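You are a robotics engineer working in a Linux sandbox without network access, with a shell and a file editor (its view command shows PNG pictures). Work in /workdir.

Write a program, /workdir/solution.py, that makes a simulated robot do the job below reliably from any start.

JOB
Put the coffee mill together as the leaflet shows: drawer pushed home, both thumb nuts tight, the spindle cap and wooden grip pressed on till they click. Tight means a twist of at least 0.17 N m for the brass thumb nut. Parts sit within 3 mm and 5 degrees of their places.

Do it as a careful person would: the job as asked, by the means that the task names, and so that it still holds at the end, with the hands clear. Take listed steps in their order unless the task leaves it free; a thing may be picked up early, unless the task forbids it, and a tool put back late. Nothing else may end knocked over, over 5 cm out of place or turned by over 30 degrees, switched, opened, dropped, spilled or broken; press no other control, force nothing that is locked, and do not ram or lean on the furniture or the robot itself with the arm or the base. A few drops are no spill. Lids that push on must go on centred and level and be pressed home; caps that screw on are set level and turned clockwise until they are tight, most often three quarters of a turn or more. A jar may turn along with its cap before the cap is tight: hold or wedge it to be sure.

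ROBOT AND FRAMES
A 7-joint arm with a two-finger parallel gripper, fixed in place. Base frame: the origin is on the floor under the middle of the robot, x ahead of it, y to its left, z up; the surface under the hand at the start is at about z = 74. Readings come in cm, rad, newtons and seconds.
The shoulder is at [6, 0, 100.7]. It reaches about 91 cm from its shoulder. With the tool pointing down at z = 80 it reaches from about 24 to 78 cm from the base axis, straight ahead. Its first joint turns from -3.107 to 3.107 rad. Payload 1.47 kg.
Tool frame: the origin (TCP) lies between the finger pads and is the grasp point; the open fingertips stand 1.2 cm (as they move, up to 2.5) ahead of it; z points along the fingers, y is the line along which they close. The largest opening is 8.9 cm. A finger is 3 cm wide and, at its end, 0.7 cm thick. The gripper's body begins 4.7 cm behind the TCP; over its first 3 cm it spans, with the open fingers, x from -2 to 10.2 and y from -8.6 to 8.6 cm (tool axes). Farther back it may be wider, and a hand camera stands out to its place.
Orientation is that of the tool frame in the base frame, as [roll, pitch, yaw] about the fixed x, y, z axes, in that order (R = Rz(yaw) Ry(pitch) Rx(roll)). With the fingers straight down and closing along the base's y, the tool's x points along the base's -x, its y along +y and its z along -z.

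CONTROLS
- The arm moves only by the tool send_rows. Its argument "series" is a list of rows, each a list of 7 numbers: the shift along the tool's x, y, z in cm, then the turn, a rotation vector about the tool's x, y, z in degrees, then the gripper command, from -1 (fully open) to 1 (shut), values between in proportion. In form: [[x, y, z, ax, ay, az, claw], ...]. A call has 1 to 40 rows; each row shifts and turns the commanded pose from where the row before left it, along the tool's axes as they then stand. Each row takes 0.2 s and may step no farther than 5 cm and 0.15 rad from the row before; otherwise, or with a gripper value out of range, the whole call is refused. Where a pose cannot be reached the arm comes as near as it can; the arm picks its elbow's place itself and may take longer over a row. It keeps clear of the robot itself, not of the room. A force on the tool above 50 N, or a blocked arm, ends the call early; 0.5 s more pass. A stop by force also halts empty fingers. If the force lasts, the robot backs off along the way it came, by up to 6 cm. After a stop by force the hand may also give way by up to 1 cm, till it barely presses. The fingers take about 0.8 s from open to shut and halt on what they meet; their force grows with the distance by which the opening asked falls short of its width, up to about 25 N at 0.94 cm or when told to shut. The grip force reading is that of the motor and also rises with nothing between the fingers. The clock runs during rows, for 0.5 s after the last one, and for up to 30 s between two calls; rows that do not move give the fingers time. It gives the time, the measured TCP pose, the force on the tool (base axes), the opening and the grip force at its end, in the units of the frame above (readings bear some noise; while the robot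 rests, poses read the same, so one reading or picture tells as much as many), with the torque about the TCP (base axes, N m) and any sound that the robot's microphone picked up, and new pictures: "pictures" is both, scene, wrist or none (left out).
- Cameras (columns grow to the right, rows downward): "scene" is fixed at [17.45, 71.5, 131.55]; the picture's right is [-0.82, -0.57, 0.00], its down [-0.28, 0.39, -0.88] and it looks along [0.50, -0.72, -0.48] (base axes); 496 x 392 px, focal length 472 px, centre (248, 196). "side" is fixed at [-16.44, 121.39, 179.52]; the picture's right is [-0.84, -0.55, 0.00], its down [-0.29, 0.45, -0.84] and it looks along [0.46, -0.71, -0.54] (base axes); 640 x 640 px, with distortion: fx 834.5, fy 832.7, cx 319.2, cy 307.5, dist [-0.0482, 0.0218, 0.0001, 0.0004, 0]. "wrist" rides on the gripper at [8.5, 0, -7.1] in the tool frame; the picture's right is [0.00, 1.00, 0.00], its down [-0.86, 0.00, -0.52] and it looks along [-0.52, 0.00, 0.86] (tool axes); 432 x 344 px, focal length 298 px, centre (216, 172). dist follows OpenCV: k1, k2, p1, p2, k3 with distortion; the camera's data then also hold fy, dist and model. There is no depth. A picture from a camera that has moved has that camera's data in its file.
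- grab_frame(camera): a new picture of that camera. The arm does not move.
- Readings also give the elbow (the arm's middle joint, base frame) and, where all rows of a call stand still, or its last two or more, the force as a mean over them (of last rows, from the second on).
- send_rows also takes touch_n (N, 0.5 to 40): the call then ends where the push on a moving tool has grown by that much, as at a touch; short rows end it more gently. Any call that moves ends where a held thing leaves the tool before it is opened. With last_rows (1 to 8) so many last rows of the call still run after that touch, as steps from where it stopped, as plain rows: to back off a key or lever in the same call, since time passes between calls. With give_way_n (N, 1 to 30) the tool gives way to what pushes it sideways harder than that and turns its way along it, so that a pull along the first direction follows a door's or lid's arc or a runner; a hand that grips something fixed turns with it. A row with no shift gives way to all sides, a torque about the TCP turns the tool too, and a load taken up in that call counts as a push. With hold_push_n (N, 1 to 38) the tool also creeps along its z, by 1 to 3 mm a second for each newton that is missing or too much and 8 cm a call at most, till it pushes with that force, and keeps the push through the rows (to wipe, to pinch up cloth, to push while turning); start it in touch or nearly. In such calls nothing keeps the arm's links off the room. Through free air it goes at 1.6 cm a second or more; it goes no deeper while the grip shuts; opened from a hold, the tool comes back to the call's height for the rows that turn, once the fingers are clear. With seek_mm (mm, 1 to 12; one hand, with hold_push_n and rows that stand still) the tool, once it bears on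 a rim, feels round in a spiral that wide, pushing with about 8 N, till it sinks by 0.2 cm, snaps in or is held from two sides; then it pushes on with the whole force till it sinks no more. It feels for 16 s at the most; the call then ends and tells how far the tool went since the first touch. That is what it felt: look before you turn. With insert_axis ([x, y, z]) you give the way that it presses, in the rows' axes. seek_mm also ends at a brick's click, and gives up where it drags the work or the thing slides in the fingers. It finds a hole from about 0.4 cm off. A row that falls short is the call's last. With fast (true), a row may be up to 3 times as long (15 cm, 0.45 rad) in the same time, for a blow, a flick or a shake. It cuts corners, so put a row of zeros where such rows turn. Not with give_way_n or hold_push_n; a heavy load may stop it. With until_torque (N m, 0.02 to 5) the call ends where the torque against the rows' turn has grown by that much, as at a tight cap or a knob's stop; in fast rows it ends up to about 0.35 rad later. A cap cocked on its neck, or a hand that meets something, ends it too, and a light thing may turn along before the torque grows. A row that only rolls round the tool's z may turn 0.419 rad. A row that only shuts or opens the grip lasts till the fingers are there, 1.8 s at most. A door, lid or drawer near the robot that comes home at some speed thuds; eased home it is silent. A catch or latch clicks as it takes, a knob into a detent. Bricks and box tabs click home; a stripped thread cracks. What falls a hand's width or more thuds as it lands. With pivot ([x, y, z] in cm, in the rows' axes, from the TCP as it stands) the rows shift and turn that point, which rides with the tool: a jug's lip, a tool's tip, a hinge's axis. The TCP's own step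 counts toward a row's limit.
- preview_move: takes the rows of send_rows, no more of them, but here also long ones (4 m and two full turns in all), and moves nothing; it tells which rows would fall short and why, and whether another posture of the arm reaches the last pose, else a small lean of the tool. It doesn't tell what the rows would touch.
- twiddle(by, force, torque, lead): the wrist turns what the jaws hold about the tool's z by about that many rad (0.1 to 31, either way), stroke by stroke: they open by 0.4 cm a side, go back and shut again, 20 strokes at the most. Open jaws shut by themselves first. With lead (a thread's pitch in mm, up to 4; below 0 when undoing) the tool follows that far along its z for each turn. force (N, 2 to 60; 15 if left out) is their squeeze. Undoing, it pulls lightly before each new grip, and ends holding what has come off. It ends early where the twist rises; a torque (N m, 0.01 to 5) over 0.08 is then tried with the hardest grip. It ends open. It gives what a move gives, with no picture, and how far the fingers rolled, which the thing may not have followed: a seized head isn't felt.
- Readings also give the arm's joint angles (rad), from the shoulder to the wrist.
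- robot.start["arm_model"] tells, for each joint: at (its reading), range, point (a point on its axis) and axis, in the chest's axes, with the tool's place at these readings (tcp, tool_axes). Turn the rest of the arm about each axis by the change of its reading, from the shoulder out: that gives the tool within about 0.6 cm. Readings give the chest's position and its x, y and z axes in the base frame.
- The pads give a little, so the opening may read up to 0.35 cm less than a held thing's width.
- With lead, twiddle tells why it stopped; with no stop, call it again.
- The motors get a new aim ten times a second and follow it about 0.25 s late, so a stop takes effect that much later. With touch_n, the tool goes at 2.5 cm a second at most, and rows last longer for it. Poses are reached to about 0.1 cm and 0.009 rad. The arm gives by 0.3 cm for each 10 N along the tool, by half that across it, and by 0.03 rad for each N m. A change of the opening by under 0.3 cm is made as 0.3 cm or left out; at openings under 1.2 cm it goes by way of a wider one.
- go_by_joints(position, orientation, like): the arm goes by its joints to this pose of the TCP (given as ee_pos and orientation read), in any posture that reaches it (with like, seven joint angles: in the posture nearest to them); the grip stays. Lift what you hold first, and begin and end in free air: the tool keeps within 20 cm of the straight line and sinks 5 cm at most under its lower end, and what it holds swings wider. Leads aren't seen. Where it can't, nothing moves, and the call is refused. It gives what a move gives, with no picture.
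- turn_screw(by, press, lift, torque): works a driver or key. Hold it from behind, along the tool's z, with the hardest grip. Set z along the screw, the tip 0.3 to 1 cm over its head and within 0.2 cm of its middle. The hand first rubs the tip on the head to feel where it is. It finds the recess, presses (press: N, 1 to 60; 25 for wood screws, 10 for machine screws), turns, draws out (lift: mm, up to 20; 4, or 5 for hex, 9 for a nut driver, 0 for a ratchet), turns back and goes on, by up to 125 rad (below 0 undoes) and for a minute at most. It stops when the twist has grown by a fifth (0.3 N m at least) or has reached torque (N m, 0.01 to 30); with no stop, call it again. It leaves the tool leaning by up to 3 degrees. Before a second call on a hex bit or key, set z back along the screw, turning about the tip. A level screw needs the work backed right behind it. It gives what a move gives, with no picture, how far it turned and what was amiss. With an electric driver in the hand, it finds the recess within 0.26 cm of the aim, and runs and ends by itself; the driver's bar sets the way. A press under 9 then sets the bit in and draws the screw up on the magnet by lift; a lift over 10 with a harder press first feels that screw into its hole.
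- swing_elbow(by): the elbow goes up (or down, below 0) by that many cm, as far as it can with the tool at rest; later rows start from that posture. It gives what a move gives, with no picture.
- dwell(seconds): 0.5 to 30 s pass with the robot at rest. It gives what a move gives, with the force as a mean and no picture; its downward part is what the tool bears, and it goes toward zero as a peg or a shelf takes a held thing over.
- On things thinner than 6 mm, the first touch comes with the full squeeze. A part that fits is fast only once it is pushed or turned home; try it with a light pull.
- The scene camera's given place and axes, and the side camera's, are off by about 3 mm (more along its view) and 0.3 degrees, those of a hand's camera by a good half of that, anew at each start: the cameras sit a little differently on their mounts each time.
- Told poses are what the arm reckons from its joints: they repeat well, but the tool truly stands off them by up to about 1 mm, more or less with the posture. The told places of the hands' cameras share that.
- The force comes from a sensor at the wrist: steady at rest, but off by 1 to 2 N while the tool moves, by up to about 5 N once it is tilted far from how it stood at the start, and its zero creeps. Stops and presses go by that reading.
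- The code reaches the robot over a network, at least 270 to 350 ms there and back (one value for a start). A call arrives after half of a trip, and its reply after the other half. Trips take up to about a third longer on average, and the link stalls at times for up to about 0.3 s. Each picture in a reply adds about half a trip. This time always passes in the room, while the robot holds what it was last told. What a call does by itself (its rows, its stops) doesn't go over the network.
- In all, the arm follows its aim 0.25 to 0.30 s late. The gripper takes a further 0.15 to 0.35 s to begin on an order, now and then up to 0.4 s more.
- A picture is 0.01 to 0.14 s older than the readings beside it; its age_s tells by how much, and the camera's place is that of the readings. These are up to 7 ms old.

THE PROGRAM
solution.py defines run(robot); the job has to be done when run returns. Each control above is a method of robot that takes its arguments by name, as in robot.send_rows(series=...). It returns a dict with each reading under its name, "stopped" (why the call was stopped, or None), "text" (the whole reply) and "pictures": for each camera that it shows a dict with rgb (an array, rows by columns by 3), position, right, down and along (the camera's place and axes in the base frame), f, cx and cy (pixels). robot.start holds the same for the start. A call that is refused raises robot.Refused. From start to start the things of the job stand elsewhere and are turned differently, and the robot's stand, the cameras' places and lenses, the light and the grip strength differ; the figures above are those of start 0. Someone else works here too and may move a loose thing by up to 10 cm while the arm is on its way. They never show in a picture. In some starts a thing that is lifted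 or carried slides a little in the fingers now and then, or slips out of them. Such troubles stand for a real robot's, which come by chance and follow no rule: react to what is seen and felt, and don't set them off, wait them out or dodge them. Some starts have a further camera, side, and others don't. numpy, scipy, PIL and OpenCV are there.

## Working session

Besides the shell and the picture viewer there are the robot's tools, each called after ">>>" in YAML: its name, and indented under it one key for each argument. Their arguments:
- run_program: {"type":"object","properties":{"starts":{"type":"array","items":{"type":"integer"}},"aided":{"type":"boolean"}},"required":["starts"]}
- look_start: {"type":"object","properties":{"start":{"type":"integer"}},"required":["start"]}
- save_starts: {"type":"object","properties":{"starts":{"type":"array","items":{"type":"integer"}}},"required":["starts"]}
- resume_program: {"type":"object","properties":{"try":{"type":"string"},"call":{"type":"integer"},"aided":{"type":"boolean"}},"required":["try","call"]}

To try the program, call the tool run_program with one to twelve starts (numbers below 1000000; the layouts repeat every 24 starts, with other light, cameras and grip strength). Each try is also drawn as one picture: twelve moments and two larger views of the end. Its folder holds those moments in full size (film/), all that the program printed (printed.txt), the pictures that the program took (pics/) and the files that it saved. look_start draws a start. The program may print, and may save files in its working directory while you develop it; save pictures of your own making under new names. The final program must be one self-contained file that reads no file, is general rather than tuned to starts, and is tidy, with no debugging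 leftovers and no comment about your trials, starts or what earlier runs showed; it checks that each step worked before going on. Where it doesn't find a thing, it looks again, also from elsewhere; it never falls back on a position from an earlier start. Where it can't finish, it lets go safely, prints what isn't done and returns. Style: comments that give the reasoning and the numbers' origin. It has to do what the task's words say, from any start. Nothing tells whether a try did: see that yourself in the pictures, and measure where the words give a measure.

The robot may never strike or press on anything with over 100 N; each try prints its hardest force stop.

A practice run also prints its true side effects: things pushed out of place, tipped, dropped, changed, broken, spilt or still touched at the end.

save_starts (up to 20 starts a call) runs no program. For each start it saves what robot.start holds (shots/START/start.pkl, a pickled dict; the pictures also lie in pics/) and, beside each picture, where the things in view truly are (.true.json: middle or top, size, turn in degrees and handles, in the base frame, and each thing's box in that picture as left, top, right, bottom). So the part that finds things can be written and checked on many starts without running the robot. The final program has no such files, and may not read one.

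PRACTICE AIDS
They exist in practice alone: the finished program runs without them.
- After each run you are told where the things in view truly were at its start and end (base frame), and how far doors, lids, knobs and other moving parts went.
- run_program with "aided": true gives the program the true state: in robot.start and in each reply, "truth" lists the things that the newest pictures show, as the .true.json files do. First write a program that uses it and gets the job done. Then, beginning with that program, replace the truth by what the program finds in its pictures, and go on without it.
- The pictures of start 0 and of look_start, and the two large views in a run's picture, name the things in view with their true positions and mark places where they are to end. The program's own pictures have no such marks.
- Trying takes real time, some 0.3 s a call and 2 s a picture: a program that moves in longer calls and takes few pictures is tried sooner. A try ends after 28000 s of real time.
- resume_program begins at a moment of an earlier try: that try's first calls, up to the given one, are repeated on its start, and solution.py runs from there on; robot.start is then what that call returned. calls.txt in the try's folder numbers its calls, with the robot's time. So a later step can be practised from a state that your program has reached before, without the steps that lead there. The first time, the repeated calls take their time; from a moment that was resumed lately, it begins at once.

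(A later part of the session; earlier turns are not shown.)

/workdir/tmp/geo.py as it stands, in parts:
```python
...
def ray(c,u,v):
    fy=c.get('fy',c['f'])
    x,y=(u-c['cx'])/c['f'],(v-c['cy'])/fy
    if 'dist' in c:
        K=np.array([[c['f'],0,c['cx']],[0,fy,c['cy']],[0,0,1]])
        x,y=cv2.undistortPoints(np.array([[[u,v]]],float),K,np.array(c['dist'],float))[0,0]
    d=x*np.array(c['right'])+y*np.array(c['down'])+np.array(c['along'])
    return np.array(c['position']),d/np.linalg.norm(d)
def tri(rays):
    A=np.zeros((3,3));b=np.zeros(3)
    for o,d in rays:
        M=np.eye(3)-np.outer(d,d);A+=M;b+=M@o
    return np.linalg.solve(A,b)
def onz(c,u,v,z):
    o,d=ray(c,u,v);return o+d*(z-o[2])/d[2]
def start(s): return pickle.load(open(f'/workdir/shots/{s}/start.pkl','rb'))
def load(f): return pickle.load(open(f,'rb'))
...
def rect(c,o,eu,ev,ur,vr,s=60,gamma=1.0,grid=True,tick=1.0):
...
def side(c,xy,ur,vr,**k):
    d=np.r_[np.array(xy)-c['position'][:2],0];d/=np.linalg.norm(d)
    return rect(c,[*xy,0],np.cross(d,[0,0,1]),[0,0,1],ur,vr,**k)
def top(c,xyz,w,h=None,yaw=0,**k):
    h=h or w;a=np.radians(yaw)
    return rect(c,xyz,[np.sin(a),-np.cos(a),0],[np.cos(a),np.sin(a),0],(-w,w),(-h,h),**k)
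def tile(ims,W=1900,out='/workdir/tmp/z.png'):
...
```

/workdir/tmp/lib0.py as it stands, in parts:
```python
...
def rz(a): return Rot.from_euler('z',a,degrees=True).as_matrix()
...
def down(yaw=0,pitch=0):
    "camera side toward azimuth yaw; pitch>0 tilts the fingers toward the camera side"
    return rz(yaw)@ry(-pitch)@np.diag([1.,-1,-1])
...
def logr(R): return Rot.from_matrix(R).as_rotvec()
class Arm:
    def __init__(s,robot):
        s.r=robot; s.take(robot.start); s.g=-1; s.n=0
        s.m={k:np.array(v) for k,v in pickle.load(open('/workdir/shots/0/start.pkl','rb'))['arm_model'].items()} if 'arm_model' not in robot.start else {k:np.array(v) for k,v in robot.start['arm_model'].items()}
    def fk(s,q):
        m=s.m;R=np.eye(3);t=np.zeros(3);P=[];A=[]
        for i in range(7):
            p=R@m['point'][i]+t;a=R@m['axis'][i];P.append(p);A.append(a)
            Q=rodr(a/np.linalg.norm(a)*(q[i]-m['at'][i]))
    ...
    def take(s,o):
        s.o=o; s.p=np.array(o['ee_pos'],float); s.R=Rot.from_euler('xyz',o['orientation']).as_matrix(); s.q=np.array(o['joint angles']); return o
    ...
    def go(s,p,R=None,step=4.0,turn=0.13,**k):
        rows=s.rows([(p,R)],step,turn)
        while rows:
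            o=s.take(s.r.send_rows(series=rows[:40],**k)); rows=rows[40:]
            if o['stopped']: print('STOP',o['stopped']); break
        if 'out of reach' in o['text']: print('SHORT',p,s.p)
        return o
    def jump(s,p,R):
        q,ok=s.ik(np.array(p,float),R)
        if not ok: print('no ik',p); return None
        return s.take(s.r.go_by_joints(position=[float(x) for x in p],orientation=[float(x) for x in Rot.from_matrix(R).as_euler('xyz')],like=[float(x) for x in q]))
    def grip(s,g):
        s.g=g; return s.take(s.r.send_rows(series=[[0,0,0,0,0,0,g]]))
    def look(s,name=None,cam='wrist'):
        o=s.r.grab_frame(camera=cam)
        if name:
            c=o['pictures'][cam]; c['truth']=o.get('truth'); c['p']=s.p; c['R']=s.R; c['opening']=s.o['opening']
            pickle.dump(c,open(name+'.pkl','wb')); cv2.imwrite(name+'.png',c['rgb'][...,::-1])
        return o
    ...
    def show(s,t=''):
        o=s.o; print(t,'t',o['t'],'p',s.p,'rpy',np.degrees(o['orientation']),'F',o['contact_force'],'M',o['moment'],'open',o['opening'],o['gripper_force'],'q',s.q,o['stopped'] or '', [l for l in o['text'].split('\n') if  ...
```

View /workdir/tmp/z.png

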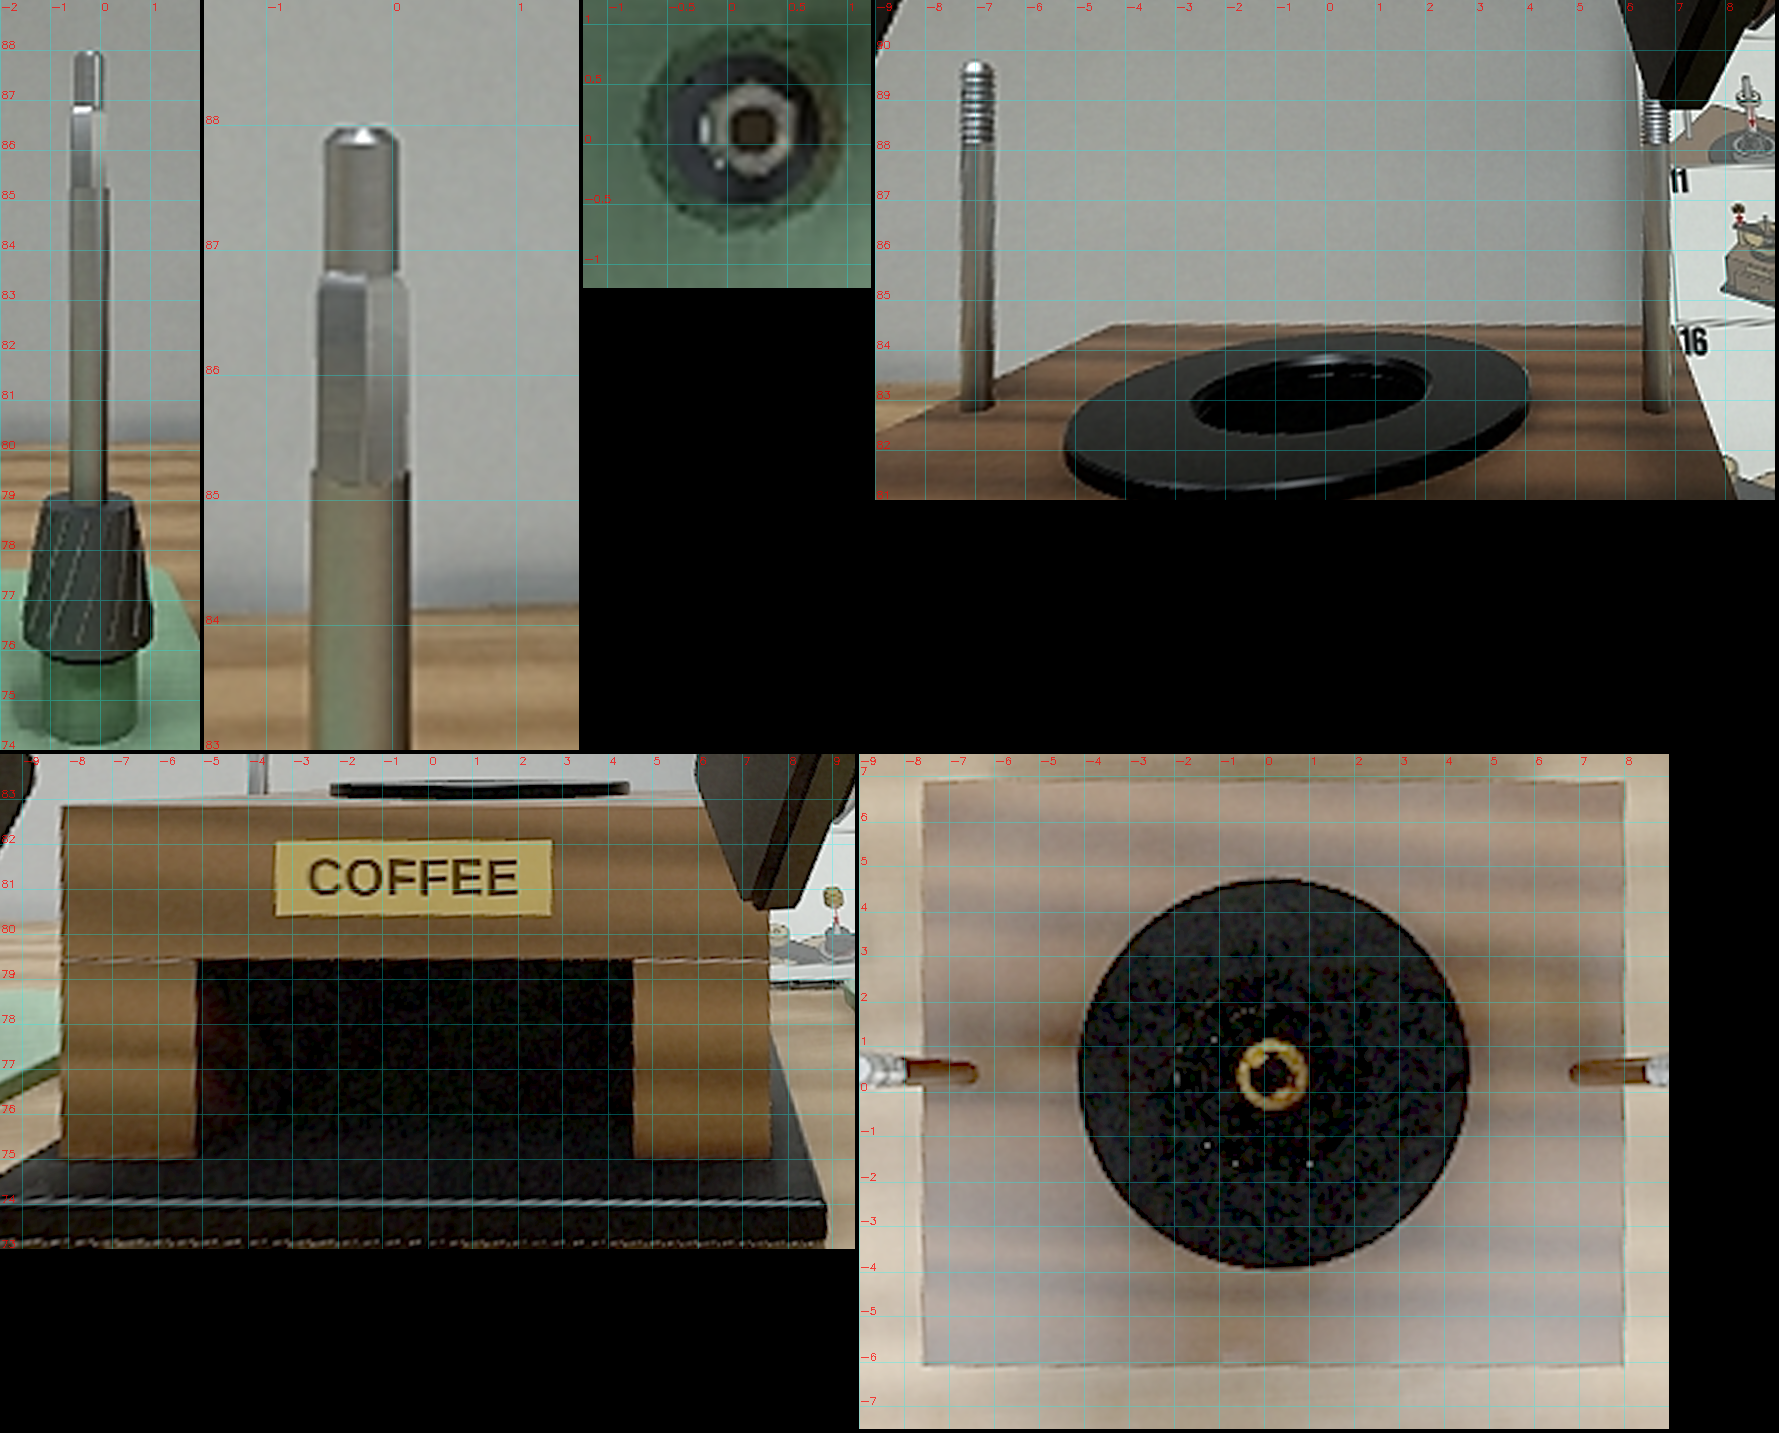

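```bash
cd /workdir; cat > tmp/a.py <<'E'
from geo import *
L=lambda n:load(f'../runs/005_start13/{n}.pkl')
import glob
C=lambda n:load(glob.glob(f'../runs/004_start13/{n}*.pkl')[0])
R=lambda c,u,v:ray(c,431.5-u,343.5-v)
k=1932/1988*1.15
def M(n,u,v,col,row): return R(L(n),(u-483*col)/k,(v-384.8*row)/k)
g=tri([M('l_grip',1205,557,2,1),M('l_grip2',1668,562,3,1),M('l_cap',1338,173,2,0)]);print('grip ball',g)
cap=tri([M('l_grip',1067,555,2,1),M('l_grip2',1608,635,3,1),M('l_cap',1205,170,2,0)]);print('cap top',cap)
n=onz(L('l_nut'),431.5-(572-483)/k,343.5-(1432-3*384.8)/k,75.6);print(n)
ims=[side(L('l_grip2'),g[:2],(-2.5,4),(74,78.5),s=70),top(C('sv04'),[*g[:2],g[2]],2.5,3.5,s=60),
side(L('l_cap'),cap[:2],(-1.5,1.5),(74,78),s=80),
side(L('l_nut'),[56.3,36.3],(-2,2),(73,77),s=80),
side(L('l_bush'),[57,20],(-2,2),(74,77),s=80),
side(L('l_bridge'),[72.3,27.8],(-6.5,6.5),(74,80.5),s=40),
side(L('l_hopper'),[72.3,27.8],(-6.5,6.5),(73.5,81.5),s=40),
top(C('c05_0'),[72.3,27.8,74.8],3,s=50),
top(C('c01_0'),[73.3,16.7,77.4],2.5,s=60),
top(C('c11_0'),[57,20,76.3],1.5,s=80,tick=.5),
top(C('c04_0'),[63,14.5,76.2],1.5,s=80,tick=.5),
top(C('c12_0'),[56.5,13,76.2],2.3,s=60,tick=.5),
top(C('c13_0'),[52,-24,75.9],1.7,s=80,tick=.5),
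top(C('c06_0'),[70.6,38.7,78.7],1.2,s=100,tick=.5),
top(C('c03_0'),[61.9,26.2,76.8],1.2,s=100,tick=.5),
top(C('c10_0'),[51,21,76.4],8.5,1.5,s=55,gamma=.6),
top(C('c07_0'),[75.1,-26.2,75.6],6,3,s=55),
rect(L('l_lid'),[65.1,-26.2,0],[0,-1,0],[0,0,1],(-6,6),(74,78.5),s=55),
rect(L('l_lid'),[58.5,-26,0],[0,-1,0],[0,0,1],(-6,6),(74,78.5),s=55,gamma=.6),
top(C('c14_0'),[58.5,-26,76.2],6,1.6,s=55,gamma=.5),
top(C('c15_0'),[70.7,-39.4,78.8],6.5,8,yaw=-5,s=35),
top(L('l_crankhub'),[58.5,-22,76.2],1.6,s=80,gamma=.35),
]
tile(ims,2000)
E
cd tmp; python3 a.py
```

```text
grip ball [ 50.62395855 -43.05871684  76.07863374]
cap top [ 51.38609004 -36.4695882   76.3956466 ]
[47.66858597 38.71496494 75.6       ]
```

View /workdir/tmp/z.png

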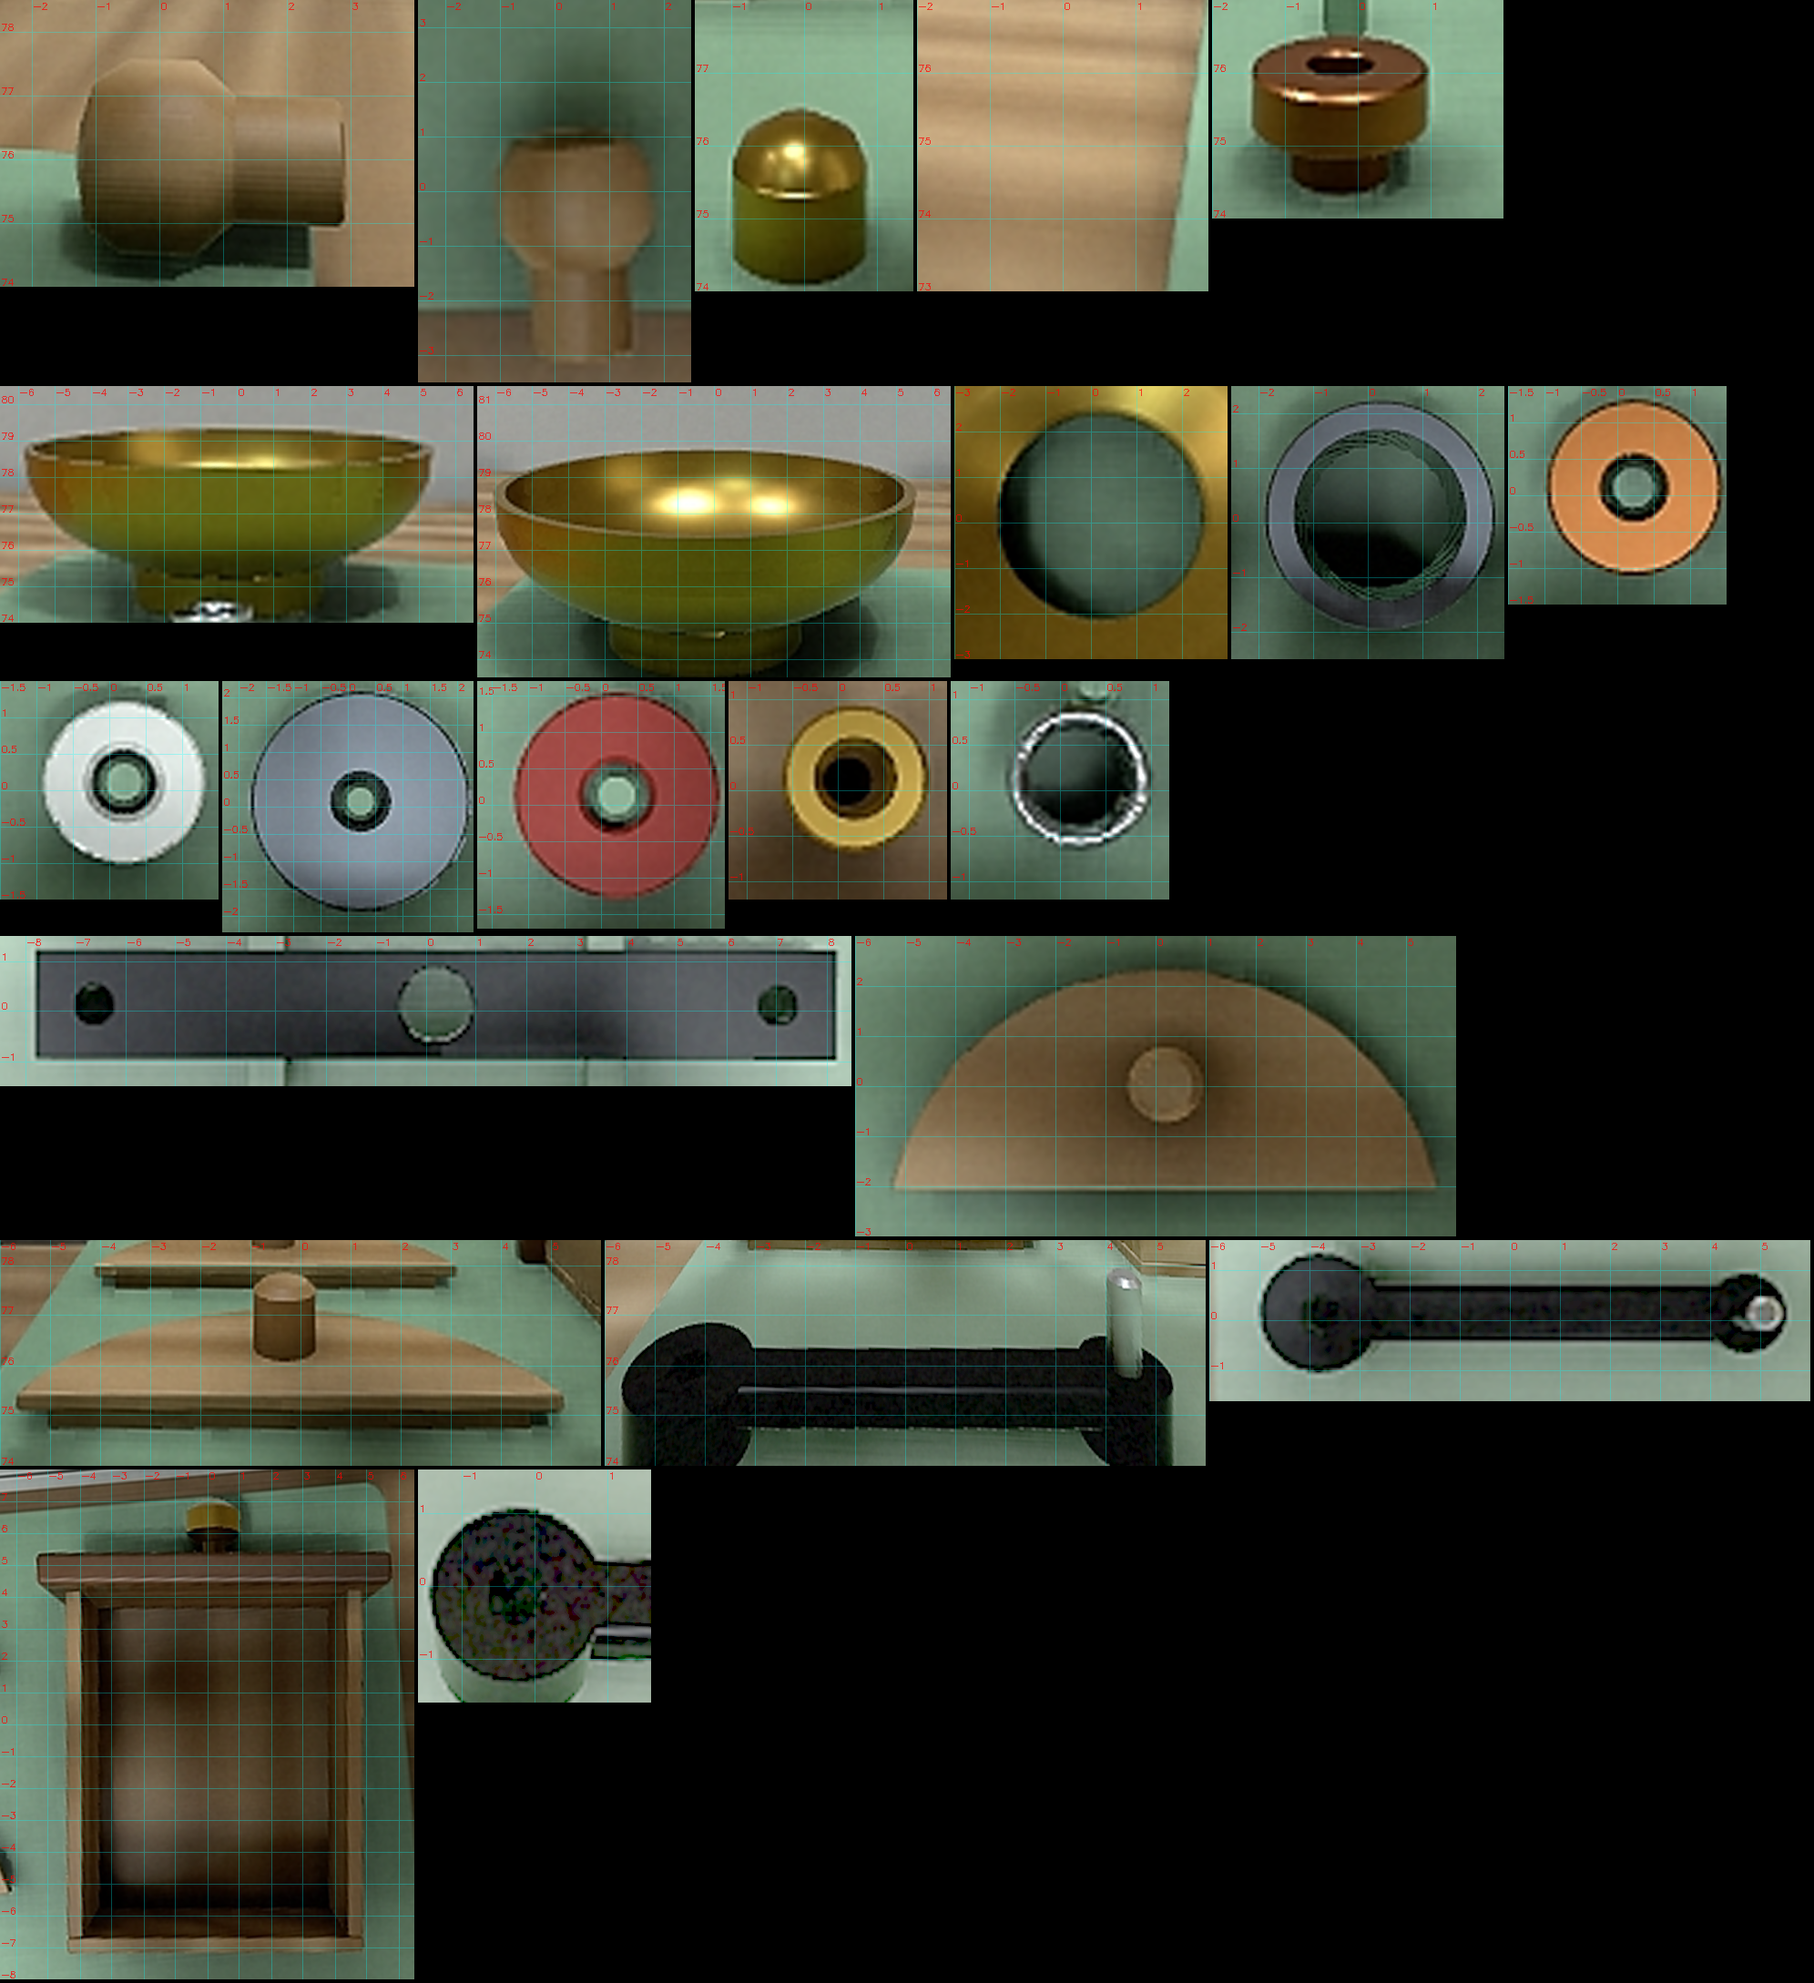

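```bash
cd /workdir
cat > tmp/a.py <<'E'
from geo import *
L=lambda n:load(f'../runs/005_start13/{n}.pkl')
import glob
C=lambda n:load(glob.glob(f'../runs/004_start13/{n}*.pkl')[0])
k=1.1
for uv0,uv1 in [((231,174),(505-475,174)),((251,256),(524-475,256))]:
    print(tri([ray(C('sv00'),uv0[0]/k,uv0[1]/k),ray(C('sv01'),uv1[0]/k,uv1[1]/k)]))
ims=[side(L('l_nut'),[48.2,38.5],(-2,2),(73,77),s=80,tick=.5),side(L('l_nut'),[56.2,40.6],(-2,2),(73,77),s=80,tick=.5),top(C('sv00'),[56.2,40.6,75.5],2,s=80,tick=.5),
side(L('l_spindle'),[63,14.5],(-2,2),(74,77),s=80,tick=.5),side(L('l_washer'),[52,-24],(-2,2),(74,77),s=80,tick=.5)]
tile(ims,2000)
E
cd tmp; python3 a.py
```

```text
[56.51338044 40.60886352 75.27772835]
[48.37434327 38.65129743 75.34129729]
```

View /workdir/tmp/z.png

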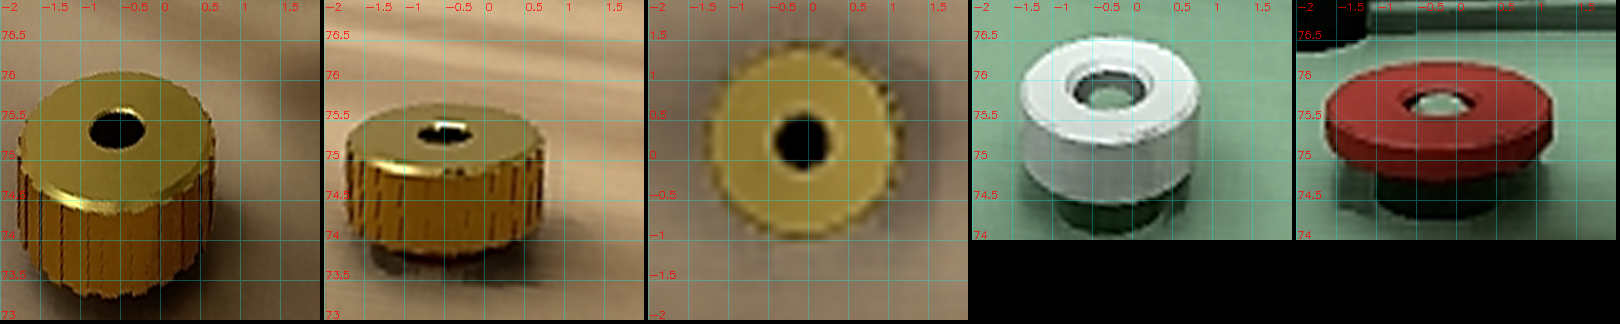

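```bash
cd /workdir; cat > tmp/a.py <<'E'
from geo import *
P=start(0)['pictures']
for uv in [(340,618),(630,228),(500,385),(388,166),(230,268),(0,420)]: print(onz(P['side'],*uv,74))
E
(cd tmp; python3 a.py); cat tmp/lib0.py > solution.py; cat >> solution.py <<'E'
def run(robot):
    A=Arm(robot)
    A.jump([40,0,100],down(90)); A.show()
    for g in (-1,-.6,-.2,.2,.5,.75,1):
        A.go([40,0,77.5],down(90)); A.grip(g); A.look(f'g{g}')
        A.go([40,0,74.5],down(90),step=0.1,touch_n=2); A.show(f'g {g}')
    A.go([40,0,100],down(90))
    A.jump([68.9,-6.4,95],down(90))
    A.grip(1); A.go([68.9,-6.4,87],down(90)); A.show()
    A.go([68.9,-6.4,80],down(90),step=0.2,touch_n=3); A.show('bottom')
    A.go([68.9,-6.4,A.p[2]+0.3],down(90))
    z=A.p[2]
    A.grip(0.3); A.show('spread'); A.look('spread')
    A.go([68.9,-6.4,z+1.0],down(90),step=.2); A.take(robot.dwell(seconds=1)); A.show('lift')
    A.go([68.9,-6.4,z],down(90),step=.2); A.show('down')
    A.go([60,-6.4,z],down(90),step=1); A.show('drag')
    A.go([52,-6.4,z],down(90),step=1); A.show('drag')
    A.go([52,-6.4,z],down(45),turn=.08); A.show('turn')
    A.go([52,-6.4,z],down(0),turn=.08); A.show('turn')
    A.grip(1); A.go([52,-6.4,100],down(0)); A.show('up')
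E
```

```text
[24.33466051 53.4769565  74.        ]
[ 24.30034961 -98.76801986  74.        ]
[ 26.76462399 -12.41628275  74.        ]
[101.96267239 -99.73402669  74.        ]
[103.29658827 -20.09938036  74.        ]
[103.83160539  51.46821191  74.        ]
```

>>> run_program:
  starts: [13]
  aided: true

```text
start 13: the program ran to its end; ended at 96 s after 46 calls; force stops 0; side effects: none; picture: runs/006_start13/film.png
truly, at the start (base frame, cm): coffee mill middle [68.6, -6.4, 81.9], turned -93.0 degrees; ring burr middle [73.3, 16.7, 76.1], turned 145.0 degrees; mill spindle middle [69.5, 10.5, 81.4], turned -90.0 degrees; coil spring middle [61.9, 26.2, 75.8], turned 46.0 degrees; spring collar middle [63.0, 14.5, 75.8], turned -90.0 degrees; bean hopper middle [72.3, 27.8, 76.9], turned -90.0 degrees; brass pillar middle [70.6, 38.7, 76.3], turned 28.0 degrees; hopper lid middle [75.1, -26.2, 75.9], turned -90.0 degrees; brass pillar middle [73.3, 6.6, 76.3], turned 100.0 degrees; hopper lid middle [67.3, -26.2, 75.9], turned -90.0 degrees; iron bridge middle [51.0, 21.0, 76.0], turned -90.0 degrees; bearing bush middle [57.0, 20.0, 75.5], turned -90.0 degrees; setting wheel middle [56.5, 13.0, 75.8], turned -90.0 degrees; fibre washer middle [52.0, -24.0, 75.7], turned -90.0 degrees; crank handle middle [58.5, -26.0, 76.4], turned -90.0 degrees; mill drawer middle [70.7, -39.4, 77.2], turned 85.0 degrees
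truly, at the end (base frame, cm): coffee mill middle [51.8, -7.5, 81.9], turned -126.0 degrees; ring burr middle [73.3, 16.7, 76.1], turned 145.0 degrees; mill spindle middle [69.5, 10.5, 81.4], turned -90.0 degrees; coil spring middle [61.9, 26.2, 75.8], turned 46.0 degrees; spring collar middle [63.0, 14.5, 75.8], turned -90.0 degrees; bean hopper middle [72.3, 27.8, 76.9], turned -90.0 degrees; brass pillar middle [70.6, 38.7, 76.3], turned 28.0 degrees; hopper lid middle [75.1, -26.2, 75.9], turned -90.0 degrees; brass pillar middle [73.3, 6.6, 76.3], turned 100.0 degrees; hopper lid middle [67.3, -26.2, 75.9], turned -90.0 degrees; iron bridge middle [51.0, 21.0, 76.0], turned -90.0 degrees; bearing bush middle [57.0, 20.0, 75.5], turned -90.0 degrees; setting wheel middle [56.5, 13.0, 75.8], turned -90.0 degrees; fibre washer middle [52.0, -24.0, 75.7], turned -90.0 degrees; crank handle middle [58.5, -26.0, 76.4], turned -90.0 degrees; mill drawer middle [70.7, -39.4, 77.2], turned 85.0 degrees
manded pose now lies on the row's line, as far along as the tool got
bottom t 69.4 p [68.97 -6.37 84.29] rpy [179.68  -0.17  90.01] F [-0.4, 0.2, 0.9] M [0.0, -0.01, 0.0] open 0.0 22.8 q [-0.1   0.67 -0.01  1.45  0.01  1.01 -1.68] stopped in row 16: the force on the tool changed by as much as was asked; the commanded pose now lies on the row's line, as far along as the tool got ["stopped in row 16: the force on the tool changed by as much as was asked; the commanded pose now lies on the row's line, as far along as the tool got"]
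spread t 72.4 p [68.93 -6.41 84.7 ] rpy [-179.97    0.11   90.07] F [0.0, 0.7, 2.5] M [-0.03, -0.04, 0.01] open 3.17 0.2 q [-0.09  0.67 -0.01  1.44  0.01  1.03 -1.68]  ['mean force: [-0.48, 0.54, 1.08]']
lift t 77.0 p [68.87 -6.39 85.75] rpy [179.91   0.11  90.01] F [-0.2, 0.4, 3.1] M [0.02, -0.03, -0.02] open 3.12 0.2 q [-0.09  0.65 -0.01  1.44  0.01  1.05 -1.68]  ['mean force: [-0.22, 0.41, 2.76]']
down t 79.9 p [68.91 -6.29 84.49] rpy [-179.91    0.11   89.9 ] F [-0.6, 2.3, 3.3] M [-0.01, 0.01, 0.02] open 3.2 0.1 q [-0.09  0.67 -0.01  1.44  0.    1.03 -1.67]  []
drag t 83.3 p [60.71 -6.69 85.08] rpy [178.99   0.    89.78] F [12.8, -0.8, 5.0] M [-0.08, -0.16, -0.19] open 3.48 11.1 q [-0.12  0.39 -0.01  1.89  0.01  0.85 -1.69]  []
STOP stopped in row 9: the held thing left the tool; the commanded pose is now the measured one
drag t 86.6 p [52.95 -6.88 85.17] rpy [179.39   0.    89.5 ] F [3.1, 2.5, 2.4] M [-0.1, -0.01, 0.03] open 3.2 5.3 q [-0.14  0.17 -0.01  2.2   0.01  0.77 -1.71] stopped in row 9: the held thing left the tool; the commanded pose is now the measured one ['stopped in row 9: the held thing left the tool; the commanded pose is now the measured one']
turn t 89.6 p [52.85 -6.24 85.34] rpy [178.48  -1.03  45.84] F [15.4, 2.9, 6.5] M [-0.02, -0.25, 0.29] open 2.99 6.4 q [-0.07  0.15 -0.07  2.22  0.01  0.74 -0.94]  []
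turn t 92.9 p [52.22 -6.6  84.86] rpy [179.97  -0.34   0.11] F [17.0, 1.0, 11.4] M [-0.11, -0.28, 0.36] open 2.89 0.6 q [-0.01  0.15 -0.13  2.23  0.03  0.76 -0.17]  []
STOP stopped in row 3: the held thing left the tool; the commanded pose is now the measured one
up t 96.1 p [51.09 -6.46 93.32] rpy [-179.91    1.89   -0.57] F [-0.2, 0.0, -0.5] M [0.0, -0.01, -0.01] open 0.0 22.4 q [-0.01  0.01 -0.13  2.12  0.    1.04 -0.13] stopped in row 3: the held thing left the tool; the commanded pose is now the measured one ['stopped in row 3: the held thing left the tool; the commanded pose is now the measured one']
```

```bash
cd /workdir; d=$(ls -d runs/* | tail -1); cut -c1-330 $d/printed.txt | grep -v ^STOP
```

```text
 t 5.7 p [40.    0.03 99.96] rpy [179.91   0.11  90.18] F [0.2, -0.1, -0.1] M [0.01, 0.02, 0.0] open 8.89 0.0 q [ 0.01 -0.47 -0.01  2.39 -0.01  1.22 -1.57]  []
g -1 t 15.7 p [39.98  0.   75.25] rpy [180.02  -0.23  90.13] F [0.1, 0.1, -0.2] M [-0.01, 0.01, 0.01] open 8.89 0.1 q [ 0.03  0.08 -0.03  2.72  0.02  0.35 -1.59] stopped in row 26: the force on the tool changed by as much as was asked; the commanded pose now lies on the row's line, as far along as the tool got ["stopped in row 2
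g -0.6 t 23.6 p [40.05  0.03 75.87] rpy [-179.68    0.11   90.13] F [-0.4, -0.2, 0.2] M [0.03, -0.03, 0.01] open 7.07 0.1 q [ 0.03  0.06 -0.03  2.71  0.    0.38 -1.57] stopped in row 19: the force on the tool changed by as much as was asked; the commanded pose now lies on the row's line, as far along as the tool got ["stopped in
g -0.2 t 30.9 p [39.95 -0.   76.25] rpy [179.79   0.17  90.13] F [0.0, 0.1, 0.5] M [0.0, 0.01, 0.0] open 5.28 0.0 q [ 0.03  0.04 -0.03  2.72 -0.01  0.38 -1.57] stopped in row 14: the force on the tool changed by as much as was asked; the commanded pose now lies on the row's line, as far along as the tool got ["stopped in row 14:
g 0.2 t 37.8 p [39.98 -0.01 76.45] rpy [-179.91   -0.23   89.61] F [-0.5, 0.0, 0.5] M [-0.01, -0.06, 0.0] open 3.59 0.1 q [ 0.03  0.03 -0.03  2.72  0.01  0.39 -1.57] stopped in row 13: the force on the tool changed by as much as was asked; the commanded pose now lies on the row's line, as far along as the tool got ["stopped in r
g 0.5 t 44.5 p [40.03  0.01 76.57] rpy [179.79   0.17  90.01] F [-0.6, -0.1, 0.8] M [0.01, -0.06, 0.0] open 2.21 0.1 q [ 0.03  0.03 -0.03  2.72 -0.01  0.39 -1.57] stopped in row 12: the force on the tool changed by as much as was asked; the commanded pose now lies on the row's line, as far along as the tool got ["stopped in row 
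g 0.75 t 51.0 p [39.94 -0.04 76.54] rpy [-179.91   -0.17   90.01] F [0.1, -0.2, 0.5] M [0.02, 0.0, 0.0] open 1.09 0.0 q [ 0.03  0.03 -0.03  2.72  0.01  0.4  -1.58] stopped in row 11: the force on the tool changed by as much as was asked; the commanded pose now lies on the row's line, as far along as the tool got ["stopped in row
g 1 t 57.8 p [40.01  0.04 76.45] rpy [179.91   0.23  90.01] F [-0.2, -0.1, 0.7] M [0.02, -0.02, 0.0] open 0.0 22.1 q [ 0.03  0.03 -0.03  2.72 -0.01  0.39 -1.56] stopped in row 13: the force on the tool changed by as much as was asked; the commanded pose now lies on the row's line, as far along as the tool got ["stopped in row 13
 t 65.3 p [68.95 -6.44 86.99] rpy [179.62  -0.17  90.01] F [0.4, 0.4, 0.7] M [-0.05, 0.05, 0.0] open 0.0 22.8 q [-0.1   0.64 -0.01  1.42  0.01  1.07 -1.68]  []
bottom t 69.4 p [68.97 -6.37 84.29] rpy [179.68  -0.17  90.01] F [-0.4, 0.2, 0.9] M [0.0, -0.01, 0.0] open 0.0 22.8 q [-0.1   0.67 -0.01  1.45  0.01  1.01 -1.68] stopped in row 16: the force on the tool changed by as much as was asked; the commanded pose now lies on the row's line, as far along as the tool got ["stopped in row 1
spread t 72.4 p [68.93 -6.41 84.7 ] rpy [-179.97    0.11   90.07] F [0.0, 0.7, 2.5] M [-0.03, -0.04, 0.01] open 3.17 0.2 q [-0.09  0.67 -0.01  1.44  0.01  1.03 -1.68]  ['mean force: [-0.48, 0.54, 1.08]']
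lift t 77.0 p [68.87 -6.39 85.75] rpy [179.91   0.11  90.01] F [-0.2, 0.4, 3.1] M [0.02, -0.03, -0.02] open 3.12 0.2 q [-0.09  0.65 -0.01  1.44  0.01  1.05 -1.68]  ['mean force: [-0.22, 0.41, 2.76]']
down t 79.9 p [68.91 -6.29 84.49] rpy [-179.91    0.11   89.9 ] F [-0.6, 2.3, 3.3] M [-0.01, 0.01, 0.02] open 3.2 0.1 q [-0.09  0.67 -0.01  1.44  0.    1.03 -1.67]  []
drag t 83.3 p [60.71 -6.69 85.08] rpy [178.99   0.    89.78] F [12.8, -0.8, 5.0] M [-0.08, -0.16, -0.19] open 3.48 11.1 q [-0.12  0.39 -0.01  1.89  0.01  0.85 -1.69]  []
drag t 86.6 p [52.95 -6.88 85.17] rpy [179.39   0.    89.5 ] F [3.1, 2.5, 2.4] M [-0.1, -0.01, 0.03] open 3.2 5.3 q [-0.14  0.17 -0.01  2.2   0.01  0.77 -1.71] stopped in row 9: the held thing left the tool; the commanded pose is now the measured one ['stopped in row 9: the held thing left the tool; the commanded pose is now the
turn t 89.6 p [52.85 -6.24 85.34] rpy [178.48  -1.03  45.84] F [15.4, 2.9, 6.5] M [-0.02, -0.25, 0.29] open 2.99 6.4 q [-0.07  0.15 -0.07  2.22  0.01  0.74 -0.94]  []
turn t 92.9 p [52.22 -6.6  84.86] rpy [179.97  -0.34   0.11] F [17.0, 1.0, 11.4] M [-0.11, -0.28, 0.36] open 2.89 0.6 q [-0.01  0.15 -0.13  2.23  0.03  0.76 -0.17]  []
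up t 96.1 p [51.09 -6.46 93.32] rpy [-179.91    1.89   -0.57] F [-0.2, 0.0, -0.5] M [0.0, -0.01, -0.01] open 0.0 22.4 q [-0.01  0.01 -0.13  2.12  0.    1.04 -0.13] stopped in row 3: the held thing left the tool; the commanded pose is now the measured one ['stopped in row 3: the held thing left the tool; the commanded pose is now
```

```bash
cd /workdir
python3 - <<'E'
s=open('/workdir/tmp/lib0.py').read()
s=s.replace("class Arm:","LOG=open('log.txt','a',buffering=1)\n_p=print\ndef print(*a): _p(*a,file=LOG)\nclass Arm:")
s=s.replace("            if o['stopped']: print('STOP',o['stopped']); break","            if o['stopped']: break")
s=s.replace("o['stopped'] or '', [l for l in o['text'].split('\\n') if not l.startswith((","(o['stopped'] or '')[:75], [l for l in o['text'].split('\\n') if not l.startswith(('stopped',")
s=s.replace(",'q',s.q,",",")
open('/workdir/tmp/lib0.py','w').write(s)
E
cat tmp/lib0.py > solution.py; cat >> solution.py <<'E'
def run(robot):
    A=Arm(robot)
    c=robot.start['pictures']['scene']; az=np.degrees(np.arctan2(c['along'][1],c['along'][0]))
    P=c['position']+c['along']*52; P[2]-=8; print(P)
    for k,(yaw,g) in enumerate([(az+90,-1),(az+180,-1),(az+180,0.4),(az+90,0.4)]):
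        A.jump(P,down(yaw)); A.grip(g); A.look(f'hand{k}','scene')
    m=np.array([70.6,-8.8]); 
    def at(m,yaw,z): return [*(m+4.37*(rz(yaw)[:2,1])),z]
    A.grip(-.45)
    A.jump(at(m,-91,97),down(-91)); A.go(at(m,-91,84.2),down(-91),step=.5,touch_n=3); A.show('in')
    z=A.p[2]+0.15 if A.o['stopped'] else 84.35
    A.go(at(m,-91,z+0.1),down(-91)); A.grip(1); A.show('shut'); A.look('clamp'); z=A.p[2]
    A.go(at(m,-91,z+.3),down(-91),step=.1); A.take(robot.dwell(seconds=.5)); A.show('lift')
    A.go(at(m,-91,z+.6),down(-91),step=.1); A.take(robot.dwell(seconds=.5)); A.show('lift')
    A.go(at(m,-91,z+.2),down(-91),step=.1)
    for x in (62,54,46):
        m=np.array([x,-8.8]); A.go(at(m,-91,z+.2),down(-91),step=1); A.show('drag')
    for yaw in (-70,-50,-30,-10):
        A.go(at(m,yaw,z+.2),down(yaw),turn=.05); A.show('turn')
    A.grip(-.45); A.go(at(m,yaw,100),down(yaw)); A.show('up')
E
```

```text
(no output)
```

>>> run_program:
  starts: [0]
  aided: true

```text
start 0: the program ran to its end; ended at 76 s after 33 calls; force stops 0; side effects: none; picture: runs/007_start0/film.png
truly, at the start (base frame, cm): coffee mill middle [70.3, -8.8, 81.9], turned -91.0 degrees; ring burr middle [75.4, 10.9, 76.1], turned 180.0 degrees; mill spindle middle [74.5, 5.5, 81.4], turned -90.0 degrees; coil spring middle [70.1, 3.9, 75.8], turned 165.0 degrees; spring collar middle [68.0, 9.5, 75.8], turned -90.0 degrees; bean hopper middle [80.6, 31.7, 76.5], turned -128.0 degrees; brass pillar middle [69.6, 33.1, 76.3], turned 31.0 degrees; hopper lid middle [80.1, -31.2, 75.9], turned -90.0 degrees; brass pillar middle [68.5, 24.8, 77.1], turned -10.0 degrees; hopper lid middle [69.4, -27.5, 75.9], turned 105.0 degrees; iron bridge middle [56.0, 16.0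, 76.0], turned -90.0 degrees; bearing bush middle [58.4, 31.3, 74.7], turned 79.0 degrees; setting wheel middle [61.5, 8.0, 75.8], turned -90.0 degrees; fibre washer middle [57.0, -29.0, 75.7], turned -90.0 degrees; crank handle middle [63.5, -31.0, 76.4], turned -90.0 degrees; mill drawer middle [73.2, -55.0, 76.9], turned 104.0 degrees
truly, at the end (base frame, cm): coffee mill middle [70.3, -8.8, 81.9], turned -91.0 degrees; ring burr middle [75.4, 10.9, 76.1], turned 180.0 degrees; mill spindle middle [74.5, 5.5, 81.4], turned -90.0 degrees; coil spring middle [70.1, 3.9, 75.8], turned 165.0 degrees; spring collar middle [68.0, 9.5, 75.8], turned -90.0 degrees; bean hopper middle [80.6, 31.7, 76.5], turned -128.0 degrees; brass pillar middle [69.6, 33.1, 76.3], turned 31.0 degrees; hopper lid middle [80.1, -31.2, 75.9], turned -90.0 degrees; brass pillar middle [68.5, 24.8, 77.1], turned -10.0 degrees; hopper lid middle [69.4, -27.5, 75.9], turned 105.0 degrees; iron bridge middle [56.0, 16.0, 76.0], turned -90.0 degrees; bearing bush middle [58.4, 31.3, 74.7], turned 79.0 degrees; setting wheel middle [61.5, 8.0, 75.8], turned -90.0 degrees; fibre washer middle [57.0, -29.0, 75.7], turned -90.0 degrees; crank handle middle [63.5, -31.0, 76.4], turned -90.0 degrees; mill drawer middle [73.2, -55.0, 76.9], turned 104.0 degrees
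```

```bash
cd /workdir; d=$(ls -d runs/* | tail -1); cut -c1-250 $d/log.txt; cat > tmp/a.py <<E
from geo import *
ims=[]
for k in range(4):
    c=load(f'../$d/hand{k}.pkl');R=c['R']
    ims.append(rect(c,c['p'],R[:,0] if k in(0,3) else R[:,1],-R[:,2],(-12,13) if k in (0,3) else (-10,10),(-4,26),s=21,gamma=.6,tick=2))
tile(ims,2000)
E
cd tmp; python3 a.py
```

```text
[43.64 34.2  98.52]
no ik [np.float64(74.96933442783343), np.float64(-8.87626701613093), 97]
in t 43.1 p [72.06 -5.57 85.43] rpy [179.79   0.11 -81.88] F [-0.3, -0.6, 0.7] M [0.03, -0.02, 0.02] open 6.4 0.3 stopped in row 24: the force on the tool changed by as much as was asked; t []
shut t 46.4 p [75.   -8.84 85.83] rpy [-179.62    0.    -91.39] F [-1.8, -0.2, 5.0] M [-0.07, 0.01, 0.0] open 0.0 19.4  ['mean force: [-1.95, -0.11, 3.47]']
lift t 50.0 p [74.89 -8.87 85.86] rpy [-179.97   -0.11  -91.1 ] F [-0.1, -0.1, -0.1] M [0.01, -0.01, -0.01] open 0.0 19.9  ['mean force: [-0.13, -0.22, 0.08]']
lift t 53.4 p [74.95 -8.84 86.41] rpy [-179.97   -0.11  -91.1 ] F [-0.3, 0.0, 0.0] M [0.0, -0.05, 0.0] open 0.0 19.4  ['mean force: [-0.3, 0.01, -0.08]']
drag t 57.7 p [66.32 -8.94 85.99] rpy [179.91   0.17 -90.58] F [-0.1, -0.1, 0.0] M [0.03, -0.02, -0.01] open 0.0 20.3  []
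drag t 60.2 p [58.43 -8.87 85.93] rpy [-179.68   -0.11  -91.21] F [-0.5, 0.2, 0.0] M [-0.03, -0.09, 0.0] open 0.0 19.9  []
drag t 62.9 p [50.38 -8.81 86.1 ] rpy [179.79   0.   -91.1 ] F [-0.3, 0.1, 0.2] M [0.01, -0.04, 0.01] open 0.0 19.6  []
turn t 65.3 p [50.04 -7.34 86.05] rpy [179.68  -0.17 -69.79] F [-0.5, -0.1, 0.3] M [0.02, -0.09, -0.01] open 0.0 20.0  []
turn t 67.6 p [49.44 -5.97 86.06] rpy [-179.91   -0.23  -50.08] F [-0.4, -0.1, 0.1] M [0.02, -0.09, 0.0] open 0.0 19.5  []
turn t 70.1 p [48.08 -5.01 86.03] rpy [-179.79    0.23  -29.79] F [-0.3, -0.1, 0.0] M [0.02, -0.05, -0.01] open 0.0 19.7  []
turn t 72.3 p [46.78 -4.57 86.06] rpy [-179.97   -0.11   -9.97] F [-0.4, -0.1, 0.0] M [0.01, -0.07, -0.01] open 0.0 19.9  []
up t 75.9 p [ 46.76  -4.49 100.06] rpy [-179.97   -0.23  -10.08] F [-0.5, -0.2, 0.1] M [0.05, -0.09, -0.01] open 6.43 0.0  []
```

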